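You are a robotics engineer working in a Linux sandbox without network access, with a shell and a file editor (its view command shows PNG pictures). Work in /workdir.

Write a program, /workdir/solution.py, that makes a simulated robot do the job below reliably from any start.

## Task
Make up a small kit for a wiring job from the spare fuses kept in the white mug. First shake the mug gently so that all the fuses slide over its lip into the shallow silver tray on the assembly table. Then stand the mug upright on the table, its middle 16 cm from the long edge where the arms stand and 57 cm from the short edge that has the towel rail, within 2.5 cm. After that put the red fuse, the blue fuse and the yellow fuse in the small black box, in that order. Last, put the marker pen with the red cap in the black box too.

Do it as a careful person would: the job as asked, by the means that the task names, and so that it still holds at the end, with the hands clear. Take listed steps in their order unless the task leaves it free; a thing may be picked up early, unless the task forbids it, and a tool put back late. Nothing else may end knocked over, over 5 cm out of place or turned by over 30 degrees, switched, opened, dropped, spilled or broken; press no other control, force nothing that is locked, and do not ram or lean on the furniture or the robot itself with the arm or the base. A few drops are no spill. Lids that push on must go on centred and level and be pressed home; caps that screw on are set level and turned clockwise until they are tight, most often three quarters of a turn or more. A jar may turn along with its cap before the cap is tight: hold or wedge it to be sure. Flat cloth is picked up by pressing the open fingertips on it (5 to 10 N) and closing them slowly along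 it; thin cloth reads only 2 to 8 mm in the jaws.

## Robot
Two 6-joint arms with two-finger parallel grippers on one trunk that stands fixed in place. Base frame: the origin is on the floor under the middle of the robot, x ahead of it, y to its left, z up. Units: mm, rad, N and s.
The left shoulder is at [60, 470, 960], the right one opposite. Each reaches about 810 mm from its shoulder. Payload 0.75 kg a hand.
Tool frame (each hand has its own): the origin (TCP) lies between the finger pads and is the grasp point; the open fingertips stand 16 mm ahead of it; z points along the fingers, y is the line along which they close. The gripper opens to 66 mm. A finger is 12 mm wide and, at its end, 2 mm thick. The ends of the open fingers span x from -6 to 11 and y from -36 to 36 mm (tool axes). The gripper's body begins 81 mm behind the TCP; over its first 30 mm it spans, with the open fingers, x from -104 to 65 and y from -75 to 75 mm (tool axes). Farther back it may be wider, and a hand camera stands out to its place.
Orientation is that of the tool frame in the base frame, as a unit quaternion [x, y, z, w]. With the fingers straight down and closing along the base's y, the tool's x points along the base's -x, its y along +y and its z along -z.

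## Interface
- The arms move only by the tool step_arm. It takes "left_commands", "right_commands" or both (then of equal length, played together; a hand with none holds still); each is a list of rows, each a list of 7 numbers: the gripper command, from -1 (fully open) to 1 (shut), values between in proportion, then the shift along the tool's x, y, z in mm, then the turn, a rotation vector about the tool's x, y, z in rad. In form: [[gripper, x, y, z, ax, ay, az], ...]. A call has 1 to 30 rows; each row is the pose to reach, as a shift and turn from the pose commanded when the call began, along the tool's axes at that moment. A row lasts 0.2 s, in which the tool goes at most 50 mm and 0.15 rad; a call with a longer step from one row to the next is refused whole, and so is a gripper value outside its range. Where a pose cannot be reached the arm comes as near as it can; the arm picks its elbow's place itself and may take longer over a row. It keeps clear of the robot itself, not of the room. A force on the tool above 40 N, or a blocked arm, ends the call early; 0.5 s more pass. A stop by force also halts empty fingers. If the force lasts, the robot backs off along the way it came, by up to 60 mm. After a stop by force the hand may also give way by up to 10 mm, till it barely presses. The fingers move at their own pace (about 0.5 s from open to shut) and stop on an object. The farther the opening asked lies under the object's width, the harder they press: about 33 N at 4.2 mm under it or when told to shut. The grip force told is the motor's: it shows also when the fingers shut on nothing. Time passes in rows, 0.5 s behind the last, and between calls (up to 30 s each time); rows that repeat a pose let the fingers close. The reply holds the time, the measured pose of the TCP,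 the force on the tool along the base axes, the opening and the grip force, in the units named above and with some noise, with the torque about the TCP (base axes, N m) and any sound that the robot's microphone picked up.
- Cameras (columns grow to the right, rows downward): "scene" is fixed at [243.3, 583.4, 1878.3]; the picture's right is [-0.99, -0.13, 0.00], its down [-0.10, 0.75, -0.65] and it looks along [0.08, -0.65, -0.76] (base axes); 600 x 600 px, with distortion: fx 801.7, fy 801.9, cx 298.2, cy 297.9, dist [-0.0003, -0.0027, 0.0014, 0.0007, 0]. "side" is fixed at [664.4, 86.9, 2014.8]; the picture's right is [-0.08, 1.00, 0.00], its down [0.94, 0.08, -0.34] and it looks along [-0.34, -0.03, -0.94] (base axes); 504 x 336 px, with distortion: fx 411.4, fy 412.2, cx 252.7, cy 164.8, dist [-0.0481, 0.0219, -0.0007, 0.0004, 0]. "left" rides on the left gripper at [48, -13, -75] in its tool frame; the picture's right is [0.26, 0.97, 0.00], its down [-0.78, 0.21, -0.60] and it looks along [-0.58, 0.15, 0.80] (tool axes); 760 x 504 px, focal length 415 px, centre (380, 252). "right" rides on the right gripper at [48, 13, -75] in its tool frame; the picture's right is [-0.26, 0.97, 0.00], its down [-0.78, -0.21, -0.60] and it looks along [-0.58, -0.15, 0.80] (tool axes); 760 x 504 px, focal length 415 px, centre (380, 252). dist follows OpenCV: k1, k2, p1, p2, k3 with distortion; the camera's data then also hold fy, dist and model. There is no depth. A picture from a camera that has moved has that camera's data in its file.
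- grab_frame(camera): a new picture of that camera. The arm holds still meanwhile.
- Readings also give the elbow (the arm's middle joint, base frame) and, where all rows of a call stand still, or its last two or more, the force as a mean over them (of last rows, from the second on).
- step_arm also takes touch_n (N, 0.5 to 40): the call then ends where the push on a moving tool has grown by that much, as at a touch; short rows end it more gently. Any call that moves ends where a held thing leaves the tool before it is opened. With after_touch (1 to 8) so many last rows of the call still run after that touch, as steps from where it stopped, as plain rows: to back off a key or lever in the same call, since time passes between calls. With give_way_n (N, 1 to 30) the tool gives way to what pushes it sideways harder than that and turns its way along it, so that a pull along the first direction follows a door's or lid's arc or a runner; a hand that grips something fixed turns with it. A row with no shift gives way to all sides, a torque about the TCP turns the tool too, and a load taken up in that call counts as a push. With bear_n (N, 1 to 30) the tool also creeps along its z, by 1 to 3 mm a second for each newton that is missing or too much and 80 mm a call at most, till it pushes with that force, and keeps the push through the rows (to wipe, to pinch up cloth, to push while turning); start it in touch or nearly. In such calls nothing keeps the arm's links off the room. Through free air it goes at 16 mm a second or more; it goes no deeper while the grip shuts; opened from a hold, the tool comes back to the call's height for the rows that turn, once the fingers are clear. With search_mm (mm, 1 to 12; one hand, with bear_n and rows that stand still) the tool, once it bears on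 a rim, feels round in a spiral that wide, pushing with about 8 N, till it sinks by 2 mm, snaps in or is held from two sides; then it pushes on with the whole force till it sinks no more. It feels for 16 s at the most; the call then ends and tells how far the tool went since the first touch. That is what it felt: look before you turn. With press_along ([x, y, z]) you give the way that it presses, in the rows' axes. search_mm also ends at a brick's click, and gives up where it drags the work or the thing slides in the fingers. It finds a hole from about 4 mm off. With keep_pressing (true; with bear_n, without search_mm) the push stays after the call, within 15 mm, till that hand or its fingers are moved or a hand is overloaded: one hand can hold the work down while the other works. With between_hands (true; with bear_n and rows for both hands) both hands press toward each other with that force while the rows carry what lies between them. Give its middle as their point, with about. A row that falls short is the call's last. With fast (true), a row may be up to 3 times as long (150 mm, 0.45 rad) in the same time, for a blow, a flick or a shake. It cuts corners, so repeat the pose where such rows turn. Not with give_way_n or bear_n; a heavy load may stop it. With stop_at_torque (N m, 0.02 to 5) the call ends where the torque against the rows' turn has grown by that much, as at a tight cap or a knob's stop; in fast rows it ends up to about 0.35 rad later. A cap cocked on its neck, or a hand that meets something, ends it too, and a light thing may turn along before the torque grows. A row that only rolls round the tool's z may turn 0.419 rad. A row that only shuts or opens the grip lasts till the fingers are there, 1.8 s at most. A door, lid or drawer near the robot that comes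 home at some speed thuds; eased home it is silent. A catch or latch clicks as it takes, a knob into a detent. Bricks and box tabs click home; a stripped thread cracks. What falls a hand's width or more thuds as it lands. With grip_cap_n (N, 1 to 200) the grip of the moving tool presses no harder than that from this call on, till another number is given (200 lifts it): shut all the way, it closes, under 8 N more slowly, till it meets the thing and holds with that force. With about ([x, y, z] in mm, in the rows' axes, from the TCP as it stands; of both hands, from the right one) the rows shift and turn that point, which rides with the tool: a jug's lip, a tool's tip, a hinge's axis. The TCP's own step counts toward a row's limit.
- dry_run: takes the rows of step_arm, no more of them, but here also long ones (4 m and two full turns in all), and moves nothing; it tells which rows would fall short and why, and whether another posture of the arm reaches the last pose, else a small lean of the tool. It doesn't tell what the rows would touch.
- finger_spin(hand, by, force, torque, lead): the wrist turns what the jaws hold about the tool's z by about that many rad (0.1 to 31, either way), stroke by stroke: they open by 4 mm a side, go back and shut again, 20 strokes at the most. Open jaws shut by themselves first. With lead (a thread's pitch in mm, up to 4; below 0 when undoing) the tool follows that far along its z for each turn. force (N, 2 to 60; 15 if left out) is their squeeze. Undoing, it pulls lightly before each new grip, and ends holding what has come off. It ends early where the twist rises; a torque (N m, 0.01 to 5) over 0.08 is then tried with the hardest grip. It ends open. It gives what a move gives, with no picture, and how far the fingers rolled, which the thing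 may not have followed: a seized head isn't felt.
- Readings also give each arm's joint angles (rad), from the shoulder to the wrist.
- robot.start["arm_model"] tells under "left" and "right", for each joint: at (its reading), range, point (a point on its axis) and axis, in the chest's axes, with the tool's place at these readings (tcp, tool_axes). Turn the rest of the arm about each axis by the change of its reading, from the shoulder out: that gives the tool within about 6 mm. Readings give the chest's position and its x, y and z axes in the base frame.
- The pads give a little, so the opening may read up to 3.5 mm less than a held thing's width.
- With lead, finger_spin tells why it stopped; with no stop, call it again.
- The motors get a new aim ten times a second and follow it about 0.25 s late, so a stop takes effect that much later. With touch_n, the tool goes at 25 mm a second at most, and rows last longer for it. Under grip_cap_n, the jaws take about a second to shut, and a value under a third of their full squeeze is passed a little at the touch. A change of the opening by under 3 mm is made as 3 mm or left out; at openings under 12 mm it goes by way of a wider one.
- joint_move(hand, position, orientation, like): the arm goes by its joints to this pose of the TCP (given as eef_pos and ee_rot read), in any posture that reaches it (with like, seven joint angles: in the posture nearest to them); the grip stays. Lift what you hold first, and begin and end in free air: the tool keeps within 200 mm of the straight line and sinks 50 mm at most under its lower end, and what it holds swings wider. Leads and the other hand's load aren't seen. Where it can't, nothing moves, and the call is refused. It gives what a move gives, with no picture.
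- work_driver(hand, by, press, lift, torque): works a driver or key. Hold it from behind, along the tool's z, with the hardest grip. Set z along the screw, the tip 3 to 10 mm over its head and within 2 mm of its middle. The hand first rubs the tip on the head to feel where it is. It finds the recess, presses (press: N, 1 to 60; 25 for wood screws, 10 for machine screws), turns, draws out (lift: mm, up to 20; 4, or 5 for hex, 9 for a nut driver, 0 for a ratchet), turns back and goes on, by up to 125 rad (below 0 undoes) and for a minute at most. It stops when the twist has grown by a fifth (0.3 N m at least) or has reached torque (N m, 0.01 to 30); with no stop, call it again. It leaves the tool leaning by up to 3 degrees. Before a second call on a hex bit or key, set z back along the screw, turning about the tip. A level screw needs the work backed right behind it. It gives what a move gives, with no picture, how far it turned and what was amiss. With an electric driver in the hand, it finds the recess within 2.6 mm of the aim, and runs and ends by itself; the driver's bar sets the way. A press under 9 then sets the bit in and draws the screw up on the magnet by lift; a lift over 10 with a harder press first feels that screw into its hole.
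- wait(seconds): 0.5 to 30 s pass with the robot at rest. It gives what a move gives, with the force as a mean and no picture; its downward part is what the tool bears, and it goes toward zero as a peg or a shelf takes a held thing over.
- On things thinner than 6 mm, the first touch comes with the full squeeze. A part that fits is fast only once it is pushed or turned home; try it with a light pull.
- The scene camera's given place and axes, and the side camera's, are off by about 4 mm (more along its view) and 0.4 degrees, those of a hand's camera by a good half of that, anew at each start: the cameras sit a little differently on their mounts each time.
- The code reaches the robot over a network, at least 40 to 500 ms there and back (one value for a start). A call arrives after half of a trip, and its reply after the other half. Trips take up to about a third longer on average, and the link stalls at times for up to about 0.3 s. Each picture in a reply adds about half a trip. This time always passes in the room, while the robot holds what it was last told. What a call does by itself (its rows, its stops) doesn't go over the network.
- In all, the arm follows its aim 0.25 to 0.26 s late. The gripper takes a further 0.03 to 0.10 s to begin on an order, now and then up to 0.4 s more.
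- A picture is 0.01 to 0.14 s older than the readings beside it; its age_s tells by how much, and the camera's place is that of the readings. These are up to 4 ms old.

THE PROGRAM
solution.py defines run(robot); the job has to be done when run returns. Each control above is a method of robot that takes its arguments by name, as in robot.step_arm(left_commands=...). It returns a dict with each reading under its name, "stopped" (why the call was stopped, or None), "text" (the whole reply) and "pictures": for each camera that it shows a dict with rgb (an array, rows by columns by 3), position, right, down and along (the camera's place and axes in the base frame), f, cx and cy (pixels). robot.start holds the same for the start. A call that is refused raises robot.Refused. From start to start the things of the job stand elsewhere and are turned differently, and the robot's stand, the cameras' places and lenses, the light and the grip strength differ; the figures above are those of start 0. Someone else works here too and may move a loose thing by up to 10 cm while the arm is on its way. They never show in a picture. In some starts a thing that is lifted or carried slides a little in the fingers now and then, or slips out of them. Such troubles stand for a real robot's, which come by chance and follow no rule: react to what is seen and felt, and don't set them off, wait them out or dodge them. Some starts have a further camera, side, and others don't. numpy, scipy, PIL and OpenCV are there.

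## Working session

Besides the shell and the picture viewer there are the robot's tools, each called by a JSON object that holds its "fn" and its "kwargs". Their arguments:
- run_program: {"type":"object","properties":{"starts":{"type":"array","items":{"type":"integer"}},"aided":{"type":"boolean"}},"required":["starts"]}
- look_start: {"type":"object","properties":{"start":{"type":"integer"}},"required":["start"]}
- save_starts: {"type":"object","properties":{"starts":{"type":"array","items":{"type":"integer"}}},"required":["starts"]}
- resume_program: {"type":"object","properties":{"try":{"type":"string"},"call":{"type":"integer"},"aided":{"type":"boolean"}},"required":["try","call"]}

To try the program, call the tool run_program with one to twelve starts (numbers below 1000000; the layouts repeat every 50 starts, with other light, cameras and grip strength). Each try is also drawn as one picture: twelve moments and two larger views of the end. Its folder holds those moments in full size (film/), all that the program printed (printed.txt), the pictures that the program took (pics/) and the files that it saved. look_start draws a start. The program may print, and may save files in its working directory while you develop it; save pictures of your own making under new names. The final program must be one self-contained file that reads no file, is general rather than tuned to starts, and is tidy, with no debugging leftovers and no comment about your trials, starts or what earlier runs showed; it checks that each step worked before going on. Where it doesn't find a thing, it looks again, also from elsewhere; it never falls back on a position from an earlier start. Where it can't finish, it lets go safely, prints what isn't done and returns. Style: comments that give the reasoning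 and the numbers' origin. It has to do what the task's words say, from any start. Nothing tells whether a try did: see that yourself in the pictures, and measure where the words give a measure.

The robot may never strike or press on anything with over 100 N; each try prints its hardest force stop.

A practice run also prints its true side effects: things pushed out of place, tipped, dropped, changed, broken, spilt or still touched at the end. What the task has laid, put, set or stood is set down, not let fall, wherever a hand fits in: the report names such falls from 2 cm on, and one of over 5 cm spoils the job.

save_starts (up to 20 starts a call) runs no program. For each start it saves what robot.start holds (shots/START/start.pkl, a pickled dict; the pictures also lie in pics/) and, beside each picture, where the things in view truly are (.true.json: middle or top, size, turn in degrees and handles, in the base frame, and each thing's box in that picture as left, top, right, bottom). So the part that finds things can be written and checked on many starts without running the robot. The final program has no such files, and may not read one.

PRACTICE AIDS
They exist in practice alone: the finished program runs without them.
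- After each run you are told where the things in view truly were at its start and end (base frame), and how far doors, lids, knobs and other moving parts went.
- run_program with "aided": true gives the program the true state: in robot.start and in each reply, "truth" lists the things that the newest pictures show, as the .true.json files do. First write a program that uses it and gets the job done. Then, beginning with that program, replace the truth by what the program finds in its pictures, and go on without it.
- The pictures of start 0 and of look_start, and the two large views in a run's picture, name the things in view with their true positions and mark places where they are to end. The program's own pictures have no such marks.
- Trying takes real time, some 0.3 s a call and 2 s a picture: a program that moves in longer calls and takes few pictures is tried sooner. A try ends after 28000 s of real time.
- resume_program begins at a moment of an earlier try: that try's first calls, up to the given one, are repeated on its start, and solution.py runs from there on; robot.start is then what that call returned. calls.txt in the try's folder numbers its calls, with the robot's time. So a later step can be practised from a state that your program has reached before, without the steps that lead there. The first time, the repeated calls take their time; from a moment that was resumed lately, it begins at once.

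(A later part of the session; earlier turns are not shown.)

{"fn": "run_program", "kwargs": {"starts": [1000,1001,1002,1003,1004,1005,1006,1007,1008,1009,1010,1011]}}

```text
start 1000: the program ran to its end; ended at 570 s after 199 calls; force stops 33, the hardest at 40 N; side effects: mug tipped; mug is still touched; picture: runs/039_start1000/film.png
truly, at the start (base frame, mm): mug middle [462.0, 80.0, 967.0], turned 180.0 degrees; parts tray middle [520.0, -98.0, 935.0], turned -94.0 degrees; assembly table top [732.0, -273.0, 920.0], turned -90.0 degrees; fuse middle [482.0, 68.0, 931.0], turned -90.0 degrees; parts tray middle [389.0, -360.0, 947.0], turned -6.0 degrees; fuse middle [482.0, 92.0, 936.0], turned -90.0 degrees; fuse middle [482.0, 95.0, 943.0], turned -98.0 degrees; marker pen middle [365.0, -116.0, 929.0], turned 88.0 degrees; radiator cap middle [620.0, 385.0, 935.0], turned -10.0 degrees; cap tester pump handle middle [706.0, 470.0, 1063.0], turned to -0.0 degrees (shut 0.0, open 35.0); fuel injector middle [625.0, -220.0, 995.0], turned -90.0 degrees
truly, at the end (base frame, mm): mug middle [479.0, -170.0, 1006.0], turned 155.0 degrees; parts tray middle [519.0, -97.0, 935.0], turned -94.0 degrees; assembly table top [732.0, -273.0, 920.0], turned -90.0 degrees; fuse middle [460.0, -199.0, 974.0], turned -50.0 degrees; parts tray middle [389.0, -360.0, 947.0], turned -6.0 degrees; fuse middle [488.0, -158.0, 963.0], turned -49.0 degrees; marker pen middle [365.0, -116.0, 929.0], turned 88.0 degrees; fuel injector middle [625.0, -220.0, 995.0], turned -90.0 degrees; spanner middle [625.0, -30.0, 923.0], turned -86.0 degrees; tappet middle [711.0, -195.0, 947.0], turned -90.0 degrees; tappet middle [715.0, -150.0, 947.0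], turned -90.0 degrees; tappet middle [707.0, -240.0, 947.0], turned -90.0 degrees; fitted oil filter middle [750.0, -60.0, 1028.0], turned -90.0 degrees; piston middle [720.0, -330.0, 972.0], turned -70.0 degrees; test port plug middle [750.0, 25.0, 973.0], turned -90.0 degrees; sponge middle [635.0, -450.0, 936.0]
truly, parts that move: cap tester pump handle turns from 0 (shut) to 35 (open) degrees: -0 at the start, -0 to -0 on the way, -0 at the end; cap tester bleed button slides from 0 (shut) to 6 (open) mm: -0 at the start, -0 to -0 on the way, -0 at the end; ring filer crank turns from 0 (shut) to 360 (open) degrees: 0 at the start, 0 to 0 on the way, 0 at the end
 N (the readings are from after the stop); the commanded pose is now the measured one
Setback: the left arm was stopped: stopped in row 13 (left hand): the force on the tool passed its limit at 40 N (the readings are from after the stop); the commanded pose is now the measured one
Setback: the left arm was stopped: stopped in row 12 (left hand): the force on the tool passed its limit at 40 N (the readings are from after the stop); the commanded pose is now the measured one
Setback: the left arm was stopped: stopped in row 12 (left hand): the force on the tool passed its limit at 40 N (the readings are from after the stop); the commanded pose is now the measured one
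Setback: the left arm was stopped: stopped in row 13 (left hand): the force on the tool passed its limit at 40 N (the readings are from after the stop); the commanded pose is now the measured one
Setback: the left arm was stopped: stopped in row 13 (left hand): the force on the tool passed its limit at 40 N (the readings are from after the stop); the commanded pose is now the measured one
Setback: the left arm was stopped: stopped in row 12 (left hand): the force on the tool passed its limit at 40 N (the readings are from after the stop); the commanded pose is now the measured one
Setback: the left arm was stopped: stopped in row 13 (left hand): the force on the tool passed its limit at 40 N (the readings are from after the stop); the commanded pose is now the measured one
Setback: the left arm was stopped: stopped in row 13 (left hand): the force on the tool passed its limit at 40 N (the readings are from after the stop); the commanded pose is now the measured one
Setback: the left arm was stopped: stopped in row 13 (left hand): the force on the tool passed its limit at 40 N (the readings are from after the stop); the commanded pose is now the measured one
Setback: the left arm was stopped: stopped in row 13 (left hand): the force on the tool passed its limit at 40 N (the readings are from after the stop); the commanded pose is now the measured one
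Setback: the left arm was stopped: stopped in row 12 (left hand): the force on the tool passed its limit at 40 N (the readings are from after the stop); the commanded pose is now the measured one
Not done: shake the fuses into the tray; stand the mug at its place; put the red fuse in the box; put the blue fuse in the box; put the yellow fuse in the box; put the pen in the box; leave the tray at its place; check that the mug still stands at its place

start 1001: the program ran to its end; ended at 549 s after 259 calls; force stops 0; side effects: none; picture: runs/039_start1001/film.png
truly, at the start (base frame, mm): mug middle [412.0, 30.0, 967.0], turned -180.0 degrees; parts tray middle [477.0, -122.0, 935.0], turned 92.0 degrees; assembly table top [682.0, -323.0, 920.0], turned -90.0 degrees; fuse middle [432.0, 18.0, 931.0], turned -90.0 degrees; parts tray middle [406.0, -349.0, 947.0], turned 73.0 degrees; fuse middle [432.0, 45.0, 943.0], turned -98.0 degrees; marker pen middle [292.0, -158.0, 929.0], turned -84.0 degrees; cap tester pump handle middle [656.0, 420.0, 1063.0], turned to -0.0 degrees (shut 0.0, open 35.0); radiator cap middle [570.0, 335.0, 935.0], turned -10.0 degrees; fuel injector middle [575.0, -270.0, 995.0], turned -90.0 degrees; cap tester bleed button middle [634.0, 464.0, 941.0], slid to -0.0 (shut 0.0, open 6.0); spanner middle [575.0, -80.0, 923.0], turned -86.0 degrees
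truly, at the end (base frame, mm): mug middle [412.0, 48.0, 967.0], turned 163.0 degrees; parts tray middle [478.0, -119.0, 935.0], turned 92.0 degrees; assembly table top [682.0, -323.0, 920.0], turned -90.0 degrees; fuse middle [401.0, -361.0, 928.0], turned -11.0 degrees; parts tray middle [410.0, -348.0, 947.0], turned 73.0 degrees; fuse middle [423.0, -319.0, 928.0], turned -104.0 degrees; fuse middle [434.0, -362.0, 928.0], turned 74.0 degrees; marker pen middle [405.0, -354.0, 942.0], turned -64.0 degrees; sponge middle [585.0, -500.0, 936.0]; cap tester pump handle middle [656.0, 420.0, 1063.0], turned to -0.0 degrees (shut 0.0, open 35.0); radiator cap middle [570.0, 335.0, 935.0], turned -10.0 degrees; fuel injector middle [575.0, -270.0, 995.0], turned -90.0 degrees; cap tester bleed button middle [634.0, 464.0, 941.0], slid to -0.0 (shut 0.0, open 6.0); piston middle [670.0, -380.0, 972.0], turned -70.0 degrees
truly, parts that move: cap tester pump handle turns from 0 (shut) to 35 (open) degrees: -0 at the start, -0 to -0 on the way, -0 at the end; cap tester bleed button slides from 0 (shut) to 6 (open) mm: -0 at the start, -0 to -0 on the way, -0 at the end; ring filer crank turns from 0 (shut) to 360 (open) degrees: 0 at the start, 0 to 0 on the way, 0 at the end
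Setback: the pen isn't where it was
All done.

start 1002: the program ran to its end; ended at 695 s after 329 calls; force stops 0; side effects: none; picture: runs/039_start1002/film.png
truly, at the start (base frame, mm): mug middle [412.0, 130.0, 967.0], turned -180.0 degrees; parts tray middle [383.0, 21.0, 935.0], turned 179.0 degrees; fuse middle [432.0, 118.0, 931.0], turned -90.0 degrees; parts tray middle [387.0, -331.0, 947.0], turned 92.0 degrees; fuse middle [432.0, 143.0, 936.0], turned -90.0 degrees; fuse middle [432.0, 145.0, 943.0], turned -98.0 degrees; marker pen middle [327.0, -144.0, 929.0], turned -83.0 degrees; sponge middle [585.0, -400.0, 936.0]; spanner middle [575.0, 20.0, 923.0], turned -86.0 degrees; fuel injector middle [575.0, -170.0, 995.0], turned -90.0 degrees
truly, at the end (base frame, mm): mug middle [417.0, 126.0, 967.0], turned -154.0 degrees; parts tray middle [387.0, 24.0, 935.0], turned 179.0 degrees; assembly table top [682.0, -223.0, 920.0], turned -90.0 degrees; fuse middle [384.0, -328.0, 928.0], turned -2.0 degrees; parts tray middle [386.0, -325.0, 947.0], turned 92.0 degrees; fuse middle [423.0, -335.0, 928.0], turned -90.0 degrees; fuse middle [387.0, -285.0, 928.0], turned -92.0 degrees; marker pen middle [384.0, -324.0, 941.0], turned -46.0 degrees; radiator cap middle [570.0, 435.0, 935.0], turned -10.0 degrees; sponge middle [585.0, -400.0, 936.0]; cap tester pump handle middle [656.0, 520.0, 1063.0], turned to -0.0 degrees (shut 0.0, open 35.0); cap tester bleed button middle [634.0, 564.0, 941.0], slid to -0.0 (shut 0.0, open 6.0); fuel injector middle [575.0, -170.0, 995.0], turned -90.0 degrees
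truly, parts that move: cap tester pump handle turns from 0 (shut) to 35 (open) degrees: -0 at the start, -0 to -0 on the way, -0 at the end; cap tester bleed button slides from 0 (shut) to 6 (open) mm: -0 at the start, -0 to -0 on the way, -0 at the end; ring filer crank turns from 0 (shut) to 360 (open) degrees: 0 at the start, 0 to 0 on the way, 0 at the end
All done.

start 1003: the program ran to its end; ended at 489 s after 239 calls; force stops 0; side effects: none; picture: runs/039_start1003/film.png
truly, at the start (base frame, mm): mug middle [412.0, 130.0, 967.0], turned -180.0 degrees; parts tray middle [441.0, -88.0, 935.0], turned -128.0 degrees; assembly table top [682.0, -223.0, 920.0], turned -90.0 degrees; fuse middle [432.0, 118.0, 931.0], turned -90.0 degrees; parts tray middle [397.0, -306.0, 947.0], turned -56.0 degrees; fuse middle [432.0, 143.0, 936.0], turned -90.0 degrees; fuse middle [432.0, 145.0, 943.0], turned -98.0 degrees; marker pen middle [300.0, 9.0, 929.0], turned 91.0 degrees; sponge middle [585.0, -400.0, 936.0]; spanner middle [575.0, 20.0, 923.0], turned -86.0 degrees; fuel injector middle [575.0, -170.0, 995.0], turned -90.0 degrees
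truly, at the end (base frame, mm): mug middle [418.0, 129.0, 967.0], turned -163.0 degrees; parts tray middle [441.0, -90.0, 935.0], turned -129.0 degrees; fuse middle [431.0, -304.0, 928.0], turned -95.0 degrees; parts tray middle [396.0, -308.0, 947.0], turned -55.0 degrees; fuse middle [384.0, -290.0, 928.0], turned -40.0 degrees; fuse middle [414.0, -334.0, 933.0], turned -144.0 degrees; marker pen middle [395.0, -306.0, 941.0], turned 78.0 degrees; radiator cap middle [570.0, 435.0, 935.0], turned -10.0 degrees; sponge middle [585.0, -400.0, 936.0]; fuel injector middle [575.0, -170.0, 995.0], turned -90.0 degrees
truly, parts that move: cap tester pump handle turns from 0 (shut) to 35 (open) degrees: -0 at the start, -0 to -0 on the way, -0 at the end; cap tester bleed button slides from 0 (shut) to 6 (open) mm: -0 at the start, -0 to -0 on the way, -0 at the end; ring filer crank turns from 0 (shut) to 360 (open) degrees: 0 at the start, 0 to 0 on the way, 0 at the end
All done.

start 1004: the program ran to its end; ended at 532 s after 236 calls; force stops 0; side effects: none; picture: runs/039_start1004/film.png
truly, at the start (base frame, mm): mug middle [412.0, 130.0, 967.0], turned -180.0 degrees; parts tray middle [462.0, -25.0, 935.0], turned -71.0 degrees; assembly table top [682.0, -223.0, 920.0], turned -90.0 degrees; fuse middle [432.0, 118.0, 931.0], turned -90.0 degrees; parts tray middle [398.0, -315.0, 947.0], turned 106.0 degrees; fuse middle [432.0, 143.0, 936.0], turned -90.0 degrees; fuse middle [432.0, 145.0, 943.0], turned -98.0 degrees; marker pen middle [307.0, -24.0, 929.0], turned -125.0 degrees; sponge middle [585.0, -400.0, 936.0]; spanner middle [575.0, 20.0, 923.0], turned -86.0 degrees; fuel injector middle [575.0, -170.0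, 995.0], turned -90.0 degrees
truly, at the end (base frame, mm): mug middle [417.0, 122.0, 967.0], turned -174.0 degrees; parts tray middle [462.0, -23.0, 935.0], turned -71.0 degrees; assembly table top [682.0, -223.0, 920.0], turned -90.0 degrees; fuse middle [437.0, -308.0, 928.0], turned -3.0 degrees; parts tray middle [405.0, -307.0, 947.0], turned 106.0 degrees; fuse middle [390.0, -287.0, 928.0], turned 40.0 degrees; fuse middle [409.0, -344.0, 928.0], turned 8.0 degrees; marker pen middle [406.0, -304.0, 941.0], turned 150.0 degrees; radiator cap middle [570.0, 435.0, 935.0], turned -10.0 degrees; sponge middle [585.0, -400.0, 936.0]; cap tester pump handle middle [656.0, 520.0, 1063.0], turned to -0.0 degrees (shut 0.0, open 35.0); cap tester bleed button middle [634.0, 564.0, 941.0], slid to -0.0 (shut 0.0, open 6.0); fuel injector middle [575.0, -170.0, 995.0], turned -90.0 degrees
truly, parts that move: cap tester pump handle turns from 0 (shut) to 35 (open) degrees: -0 at the start, -0 to -0 on the way, -0 at the end; cap tester bleed button slides from 0 (shut) to 6 (open) mm: -0 at the start, -0 to -0 on the way, -0 at the end; ring filer crank turns from 0 (shut) to 360 (open) degrees: 0 at the start, 0 to 0 on the way, 0 at the end
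All done.

start 1005: the program ran to its end; ended at 656 s after 295 calls; force stops 0; side effects: none; picture: runs/039_start1005/film.png
truly, at the start (base frame, mm): mug middle [462.0, 130.0, 967.0], turned -180.0 degrees; parts tray middle [470.0, -75.0, 935.0], turned 108.0 degrees; assembly table top [732.0, -223.0, 920.0], turned -90.0 degrees; fuse middle [482.0, 118.0, 931.0], turned -90.0 degrees; parts tray middle [464.0, -280.0, 947.0], turned -65.0 degrees; fuse middle [482.0, 145.0, 943.0], turned -98.0 degrees; marker pen middle [348.0, -147.0, 929.0], turned -96.0 degrees; sponge middle [635.0, -400.0, 936.0]
truly, at the end (base frame, mm): mug middle [466.0, 119.0, 967.0], turned -172.0 degrees; parts tray middle [471.0, -73.0, 935.0], turned 108.0 degrees; assembly table top [732.0, -223.0, 920.0], turned -90.0 degrees; fuse middle [471.0, -284.0, 928.0], turned -141.0 degrees; parts tray middle [462.0, -281.0, 947.0], turned -65.0 degrees; fuse middle [440.0, -252.0, 928.0], turned 40.0 degrees; fuse middle [439.0, -299.0, 928.0], turned -154.0 degrees; marker pen middle [466.0, -280.0, 941.0], turned -107.0 degrees; sponge middle [635.0, -400.0, 936.0]
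truly, parts that move: cap tester pump handle turns from 0 (shut) to 35 (open) degrees: -0 at the start, -0 to -0 on the way, -0 at the end; cap tester bleed button slides from 0 (shut) to 6 (open) mm: -0 at the start, -0 to -0 on the way, -0 at the end; ring filer crank turns from 0 (shut) to 360 (open) degrees: 0 at the start, 0 to 0 on the way, 0 at the end
Setback: a finger landed beside the blue fuse on something else
All done.

start 1006: the program ran to its end; ended at 601 s after 295 calls; force stops 0; side effects: none; picture: runs/039_start1006/film.png
truly, at the start (base frame, mm): mug middle [412.0, 130.0, 967.0], turned -180.0 degrees; parts tray middle [440.0, -55.0, 935.0], turned -84.0 degrees; assembly table top [682.0, -223.0, 920.0], turned -90.0 degrees; fuse middle [432.0, 118.0, 931.0], turned -90.0 degrees; parts tray middle [415.0, -250.0, 947.0], turned -18.0 degrees; fuse middle [432.0, 143.0, 936.0], turned -90.0 degrees; fuse middle [432.0, 145.0, 943.0], turned -98.0 degrees; marker pen middle [296.0, -27.0, 929.0], turned 94.0 degrees; radiator cap middle [570.0, 435.0, 935.0], turned -10.0 degrees; sponge middle [585.0, -400.0, 936.0]; cap tester pump handle middle [656.0, 520.0, 1063.0], turned to -0.0 degrees (shut 0.0, open 35.0); cap tester bleed button middle [634.0, 564.0, 941.0], slid to -0.0 (shut 0.0, open 6.0); fuel injector middle [575.0, -170.0, 995.0], turned -90.0 degrees
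truly, at the end (base frame, mm): mug middle [415.0, 127.0, 967.0], turned -175.0 degrees; parts tray middle [441.0, -58.0, 935.0], turned -83.0 degrees; assembly table top [682.0, -223.0, 920.0], turned -90.0 degrees; fuse middle [419.0, -252.0, 928.0], turned -13.0 degrees; parts tray middle [419.0, -248.0, 947.0], turned -17.0 degrees; fuse middle [424.0, -216.0, 928.0], turned 164.0 degrees; fuse middle [456.0, -258.0, 928.0], turned -13.0 degrees; marker pen middle [414.0, -252.0, 941.0], turned 23.0 degrees; radiator cap middle [570.0, 435.0, 935.0], turned -10.0 degrees; sponge middle [585.0, -400.0, 936.0]; cap tester pump handle middle [656.0, 520.0, 1063.0], turned to -0.0 degrees (shut 0.0, open 35.0); cap tester bleed button middle [634.0, 564.0, 941.0], slid to -0.0 (shut 0.0, open 6.0); fuel injector middle [575.0, -170.0, 995.0], turned -90.0 degrees
truly, parts that move: cap tester pump handle turns from 0 (shut) to 35 (open) degrees: -0 at the start, -0 to -0 on the way, -0 at the end; cap tester bleed button slides from 0 (shut) to 6 (open) mm: -0 at the start, -0 to -0 on the way, -0 at the end; ring filer crank turns from 0 (shut) to 360 (open) degrees: 0 at the start, 0 to 0 on the way, 0 at the end
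Setback: a finger landed beside the yellow fuse on something else
All done.

start 1007: the program ran to its end; ended at 502 s after 239 calls; force stops 0; side effects: none; picture: runs/039_start1007/film.png
truly, at the start (base frame, mm): mug middle [462.0, 80.0, 967.0], turned -180.0 degrees; parts tray middle [492.0, -68.0, 935.0], turned 65.0 degrees; assembly table top [732.0, -272.0, 920.0], turned -90.0 degrees; fuse middle [482.0, 68.0, 931.0], turned -90.0 degrees; parts tray middle [391.0, -293.0, 947.0], turned -119.0 degrees; fuse middle [482.0, 95.0, 943.0], turned -98.0 degrees; marker pen middle [350.0, -39.0, 929.0], turned 86.0 degrees; sponge middle [635.0, -450.0, 936.0]; fuel injector middle [625.0, -220.0, 995.0], turned -90.0 degrees
truly, at the end (base frame, mm): mug middle [472.0, 67.0, 967.0], turned -164.0 degrees; parts tray middle [490.0, -68.0, 935.0], turned 69.0 degrees; assembly table top [732.0, -272.0, 920.0], turned -90.0 degrees; fuse middle [393.0, -306.0, 928.0], turned -35.0 degrees; parts tray middle [392.0, -296.0, 947.0], turned -119.0 degrees; fuse middle [403.0, -263.0, 928.0], turned -19.0 degrees; fuse middle [354.0, -289.0, 928.0], turned -125.0 degrees; marker pen middle [394.0, -297.0, 941.0], turned 19.0 degrees; radiator cap middle [620.0, 385.0, 935.0], turned -10.0 degrees; sponge middle [635.0, -450.0, 936.0]; cap tester pump handle middle [706.0, 470.0, 1063.0], turned to -0.0 degrees (shut 0.0, open 35.0); fuel injector middle [625.0, -220.0, 995.0], turned -90.0 degrees; cap tester bleed button middle [684.0, 514.0, 941.0], slid to -0.0 (shut 0.0, open 6.0)
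truly, parts that move: cap tester pump handle turns from 0 (shut) to 35 (open) degrees: -0 at the start, -0 to -0 on the way, -0 at the end; cap tester bleed button slides from 0 (shut) to 6 (open) mm: -0 at the start, -0 to -0 on the way, -0 at the end; ring filer crank turns from 0 (shut) to 360 (open) degrees: 0 at the start, 0 to 0 on the way, 0 at the end
All done.

start 1008: the program ran to its end; ended at 612 s after 293 calls; force stops 0; side effects: none; picture: runs/039_start1008/film.png
truly, at the start (base frame, mm): mug middle [412.0, 130.0, 967.0], turned -180.0 degrees; parts tray middle [452.0, -1.0, 935.0], turned -17.0 degrees; assembly table top [682.0, -223.0, 920.0], turned -90.0 degrees; fuse middle [432.0, 118.0, 931.0], turned -90.0 degrees; parts tray middle [436.0, -316.0, 947.0], turned 162.0 degrees; fuse middle [432.0, 143.0, 936.0], turned -90.0 degrees; fuse middle [432.0, 145.0, 943.0], turned -98.0 degrees; marker pen middle [326.0, -153.0, 929.0], turned -170.0 degrees; radiator cap middle [570.0, 435.0, 935.0], turned -10.0 degrees; sponge middle [585.0, -400.0, 936.0]; cap tester pump handle middle [656.0, 520.0, 1063.0], turned to -0.0 degrees (shut 0.0, open 35.0); cap tester bleed button middle [634.0, 564.0, 941.0], slid to -0.0 (shut 0.0, open 6.0); fuel injector middle [575.0, -170.0, 995.0], turned -90.0 degrees
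truly, at the end (base frame, mm): mug middle [418.0, 118.0, 967.0], turned -150.0 degrees; parts tray middle [453.0, -2.0, 935.0], turned -17.0 degrees; assembly table top [682.0, -223.0, 920.0], turned -90.0 degrees; fuse middle [434.0, -325.0, 928.0], turned -27.0 degrees; parts tray middle [438.0, -319.0, 947.0], turned 163.0 degrees; fuse middle [469.0, -305.0, 928.0], turned -52.0 degrees; fuse middle [419.0, -291.0, 928.0], turned 36.0 degrees; marker pen middle [439.0, -316.0, 941.0], turned 120.0 degrees; radiator cap middle [570.0, 435.0, 935.0], turned -10.0 degrees; sponge middle [585.0, -400.0, 936.0]; cap tester pump handle middle [656.0, 520.0, 1063.0], turned to -0.0 degrees (shut 0.0, open 35.0); cap tester bleed button middle [634.0, 564.0, 941.0], slid to -0.0 (shut 0.0, open 6.0); fuel injector middle [575.0, -170.0, 995.0], turned -90.0 degrees
truly, parts that move: cap tester pump handle turns from 0 (shut) to 35 (open) degrees: -0 at the start, -0 to -0 on the way, -0 at the end; cap tester bleed button slides from 0 (shut) to 6 (open) mm: -0 at the start, -0 to -0 on the way, -0 at the end; ring filer crank turns from 0 (shut) to 360 (open) degrees: 0 at the start, 0 to 0 on the way, 0 at the end
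Setback: a finger landed beside the red fuse on something else
All done.

start 1009: the program ran to its end; ended at 592 s after 282 calls; force stops 0; side effects: none; picture: runs/039_start1009/film.png
truly, at the start (base frame, mm): mug middle [362.0, 180.0, 967.0], turned -180.0 degrees; parts tray middle [404.0, -40.0, 935.0], turned -80.0 degrees; assembly table top [632.0, -173.0, 920.0], turned -90.0 degrees; fuse middle [382.0, 168.0, 931.0], turned -90.0 degrees; parts tray middle [280.0, -279.0, 947.0], turned -160.0 degrees; fuse middle [382.0, 193.0, 936.0], turned -90.0 degrees; fuse middle [382.0, 195.0, 943.0], turned -98.0 degrees; marker pen middle [271.0, -44.0, 929.0], turned -87.0 degrees; sponge middle [535.0, -350.0, 936.0]; spanner middle [525.0, 70.0, 923.0], turned -86.0 degrees; fitted oil filter middle [650.0, 40.0, 1028.0], turned -90.0 degrees; test port plug middle [650.0, 125.0, 973.0], turned -90.0 degrees; piston middle [620.0, -230.0, 972.0], turned -70.0 degrees; radiator cap middle [520.0, 485.0, 935.0], turned -10.0 degrees
truly, at the end (base frame, mm): mug middle [365.0, 177.0, 967.0], turned -167.0 degrees; parts tray middle [399.0, -51.0, 935.0], turned -80.0 degrees; assembly table top [632.0, -173.0, 920.0], turned -90.0 degrees; fuse middle [283.0, -286.0, 928.0], turned 26.0 degrees; parts tray middle [280.0, -279.0, 947.0], turned -160.0 degrees; fuse middle [398.0, -19.0, 928.0], turned 0.0 degrees; fuse middle [309.0, -266.0, 928.0], turned 11.0 degrees; marker pen middle [278.0, -279.0, 941.0], turned -117.0 degrees; radiator cap middle [520.0, 485.0, 935.0], turned -10.0 degrees; cap tester pump handle middle [606.0, 570.0, 1063.0], turned to -0.0 degrees (shut 0.0, open 35.0); sponge middle [535.0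, -350.0, 936.0]; cap tester bleed button middle [584.0, 614.0, 941.0], slid to -0.0 (shut 0.0, open 6.0); radiator cap middle [670.0, 485.0, 935.0], turned 10.0 degrees; piston middle [620.0, -230.0, 972.0], turned -70.0 degrees
truly, parts that move: cap tester pump handle turns from 0 (shut) to 35 (open) degrees: -0 at the start, -0 to -0 on the way, -0 at the end; cap tester bleed button slides from 0 (shut) to 6 (open) mm: -0 at the start, -0 to -0 on the way, -0 at the end; ring filer crank turns from 0 (shut) to 360 (open) degrees: 0 at the start, 0 to 0 on the way, 0 at the end
Setback: the blue fuse isn't where it was
All done.

start 1010: the program ran to its end; ended at 481 s after 235 calls; force stops 0; side effects: none; picture: runs/039_start1010/film.png
truly, at the start (base frame, mm): mug middle [412.0, 130.0, 967.0], turned -180.0 degrees; parts tray middle [452.0, -9.0, 935.0], turned 94.0 degrees; assembly table top [682.0, -223.0, 920.0], turned -90.0 degrees; fuse middle [432.0, 118.0, 931.0], turned -90.0 degrees; parts tray middle [441.0, -285.0, 947.0], turned 124.0 degrees; fuse middle [432.0, 145.0, 943.0], turned -98.0 degrees; marker pen middle [297.0, 14.0, 929.0], turned 86.0 degrees; sponge middle [585.0, -400.0, 936.0]; spanner middle [575.0, 20.0, 923.0], turned -86.0 degrees; fuel injector middle [575.0, -170.0, 995.0], turned -90.0 degrees; radiator cap middle [570.0, 435.0, 935.0], turned -10.0 degrees
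truly, at the end (base frame, mm): mug middle [413.0, 134.0, 967.0], turned -176.0 degrees; parts tray middle [450.0, -2.0, 935.0], turned 95.0 degrees; assembly table top [682.0, -223.0, 920.0], turned -90.0 degrees; fuse middle [446.0, -288.0, 928.0], turned -154.0 degrees; parts tray middle [445.0, -284.0, 947.0], turned 124.0 degrees; fuse middle [456.0, -244.0, 928.0], turned 85.0 degrees; fuse middle [460.0, -320.0, 928.0], turned 27.0 degrees; marker pen middle [452.0, -284.0, 941.0], turned -18.0 degrees; radiator cap middle [570.0, 435.0, 935.0], turned -10.0 degrees; sponge middle [585.0, -400.0, 936.0]; fuel injector middle [575.0, -170.0, 995.0], turned -90.0 degrees
truly, parts that move: cap tester pump handle turns from 0 (shut) to 35 (open) degrees: -0 at the start, -0 to -0 on the way, -0 at the end; cap tester bleed button slides from 0 (shut) to 6 (open) mm: -0 at the start, -0 to -0 on the way, -0 at the end; ring filer crank turns from 0 (shut) to 360 (open) degrees: 0 at the start, 0 to 0 on the way, 0 at the end
All done.

start 1011: the program ran to its end; ended at 1050 s after 503 calls; force stops 0; side effects: none; picture: runs/039_start1011/film.png
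truly, at the start (base frame, mm): mug middle [412.0, 230.0, 967.0], turned -180.0 degrees; parts tray middle [435.0, 66.0, 935.0], turned 82.0 degrees; assembly table top [682.0, -123.0, 920.0], turned -90.0 degrees; fuse middle [432.0, 218.0, 931.0], turned -90.0 degrees; parts tray middle [388.0, -123.0, 947.0], turned 12.0 degrees; fuse middle [432.0, 243.0, 936.0], turned -90.0 degrees; fuse middle [432.0, 245.0, 943.0], turned -98.0 degrees; marker pen middle [303.0, 51.0, 929.0], turned -120.0 degrees; sponge middle [585.0, -300.0, 936.0]; spanner middle [575.0, 120.0, 923.0], turned -86.0 degrees
truly, at the end (base frame, mm): mug middle [419.0, 227.0, 967.0], turned -164.0 degrees; parts tray middle [432.0, 55.0, 935.0], turned 83.0 degrees; assembly table top [682.0, -123.0, 920.0], turned -90.0 degrees; fuse middle [386.0, -107.0, 928.0], turned 4.0 degrees; parts tray middle [385.0, -125.0, 947.0], turned 11.0 degrees; fuse middle [407.0, -148.0, 928.0], turned 123.0 degrees; fuse middle [346.0, -141.0, 928.0], turned 19.0 degrees; marker pen middle [385.0, -127.0, 941.0], turned -127.0 degrees; radiator cap middle [570.0, 535.0, 935.0], turned -10.0 degrees; cap tester pump handle middle [656.0, 620.0, 1063.0], turned to -0.0 degrees (shut 0.0, open 35.0); sponge middle [585.0, -300.0, 936.0]; cap tester bleed button middle [634.0, 664.0, 941.0], slid to -0.0 (shut 0.0, open 6.0)
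truly, parts that move: cap tester pump handle turns from 0 (shut) to 35 (open) degrees: -0 at the start, -0 to -0 on the way, -0 at the end; cap tester bleed button slides from 0 (shut) to 6 (open) mm: -0 at the start, -0 to -0 on the way, -0 at the end; ring filer crank turns from 0 (shut) to 360 (open) degrees: 0 at the start, 0 to 0 on the way, 0 at the end
Setback: a finger landed beside the red fuse on something else
Setback: a finger landed beside the red fuse on something else
Setback: the pen isn't where it was
All done.
```

View /workdir/runs/039_start1000/film.png

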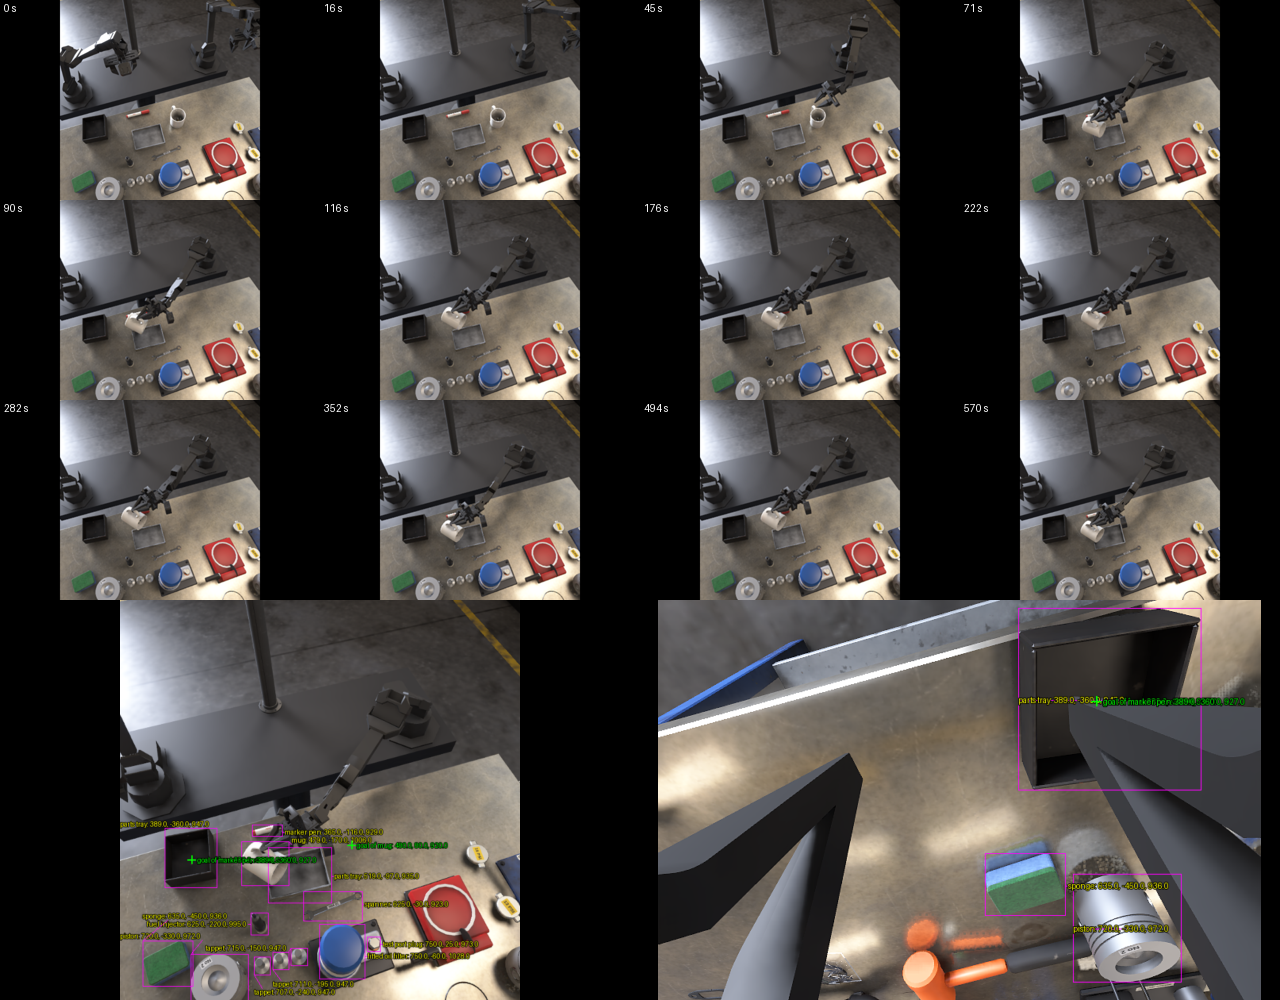

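```bash
cd /workdir; head -12 runs/039_start1000/printed.txt | cut -c1-260; sed -n 1,75p runs/039_start1000/calls.txt | cut -c1-160 | paste - - -; ls runs/039_start1000 runs/039_start1000/pics | head -70 | paste - - - - - -
```

```text
Setback: the left arm was stopped: stopped in row 13 (left hand): the force on the tool passed its limit at 40 N (the readings are from after the stop); the commanded pose is now the measured one
Setback: the left arm was stopped: stopped in row 13 (left hand): the force on the tool passed its limit at 40 N (the readings are from after the stop); the commanded pose is now the measured one
Setback: the left arm was stopped: stopped in row 12 (left hand): the force on the tool passed its limit at 40 N (the readings are from after the stop); the commanded pose is now the measured one
Setback: the left arm was stopped: stopped in row 12 (left hand): the force on the tool passed its limit at 40 N (the readings are from after the stop); the commanded pose is now the measured one
Setback: the left arm was stopped: stopped in row 13 (left hand): the force on the tool passed its limit at 40 N (the readings are from after the stop); the commanded pose is now the measured one
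Setback: the left arm was stopped: stopped in row 12 (left hand): the force on the tool passed its limit at 40 N (the readings are from after the stop); the commanded pose is now the measured one
Setback: the left arm was stopped: stopped in row 13 (left hand): the force on the tool passed its limit at 40 N (the readings are from after the stop); the commanded pose is now the measured one
Setback: the left arm was stopped: stopped in row 13 (left hand): the force on the tool passed its limit at 40 N (the readings are from after the stop); the commanded pose is now the measured one
Setback: the left arm was stopped: stopped in row 12 (left hand): the force on the tool passed its limit at 40 N (the readings are from after the stop); the commanded pose is now the measured one
Setback: the left arm was stopped: stopped in row 12 (left hand): the force on the tool passed its limit at 40 N (the readings are from after the stop); the commanded pose is now the measured one
Setback: the left arm was stopped: stopped in row 13 (left hand): the force on the tool passed its limit at 40 N (the readings are from after the stop); the commanded pose is now the measured one
Setback: the left arm was stopped: stopped in row 12 (left hand): the force on the tool passed its limit at 40 N (the readings are from after the stop); the commanded pose is now the measured one
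1 1.4 s step_arm	2 6.3 s step_arm	3 6.7 s grab_frame
4 7.8 s grab_frame	5 8.8 s grab_frame	6 15.5 s step_arm
7 15.9 s grab_frame	8 19.5 s step_arm	9 19.9 s grab_frame
10 23.6 s step_arm	11 24.0 s grab_frame	12 26.7 s grab_frame
13 31.4 s step_arm	14 31.8 s grab_frame	15 36.9 s step_arm
16 38.8 s step_arm	17 40.6 s step_arm	18 41.0 s grab_frame
19 45.0 s step_arm	20 45.4 s grab_frame	21 48.6 s step_arm
22 50.1 s step_arm	23 51.6 s step_arm	24 53.1 s step_arm
25 54.6 s step_arm	26 56.1 s step_arm	27 58.0 s step_arm
28 61.7 s step_arm	29 62.1 s grab_frame	30 64.7 s step_arm
31 70.8 s step_arm	32 71.1 s grab_frame	33 75.3 s step_arm
34 75.7 s grab_frame	35 79.5 s step_arm	36 81.2 s step_arm
37 85.7 s step_arm	38 89.6 s step_arm	39 91.3 s step_arm
40 94.7 s step_arm	41 96.3 s step_arm	42 100.8 s step_arm
43 105.0 s step_arm	44 106.6 s step_arm	45 109.8 s step_arm
46 111.5 s step_arm	47 116.0 s step_arm	48 119.9 s step_arm
49 121.6 s step_arm	50 124.9 s step_arm	51 126.6 s step_arm
52 131.1 s step_arm	53 134.9 s step_arm	54 136.6 s step_arm
55 140.0 s step_arm	56 141.7 s step_arm	57 146.2 s step_arm
58 150.1 s step_arm	59 151.8 s step_arm	60 155.0 s step_arm
61 156.7 s step_arm	62 161.2 s step_arm	63 165.1 s step_arm
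64 166.8 s step_arm	65 170.2 s step_arm	66 171.9 s step_arm
67 176.4 s step_arm	68 180.5 s step_arm	69 182.2 s step_arm
70 185.5 s step_arm	71 187.2 s step_arm	72 191.7 s step_arm
73 195.6 s step_arm	74 197.3 s step_arm	75 200.5 s step_arm
runs/039_start1000:	calls.txt	film	film.png	pics	printed.txt
solution.py		runs/039_start1000/pics:	000_left.json	000_left.png	000_right.json
000_right.png	000_scene.json	000_scene.png	000_side.json	000_side.png	004_scene.json
004_scene.png	005_side.json	005_side.png	006_scene.json	006_scene.png	009_left.json
009_left.png	011_left.json	011_left.png	014_scene.json	014_scene.png	015_scene.json
015_scene.png	017_left.json	017_left.png	023_left.json	023_left.png	026_left.json
026_left.png	038_left.json	038_left.png	042_scene.json	042_scene.png	044_scene.json
044_scene.png					
```

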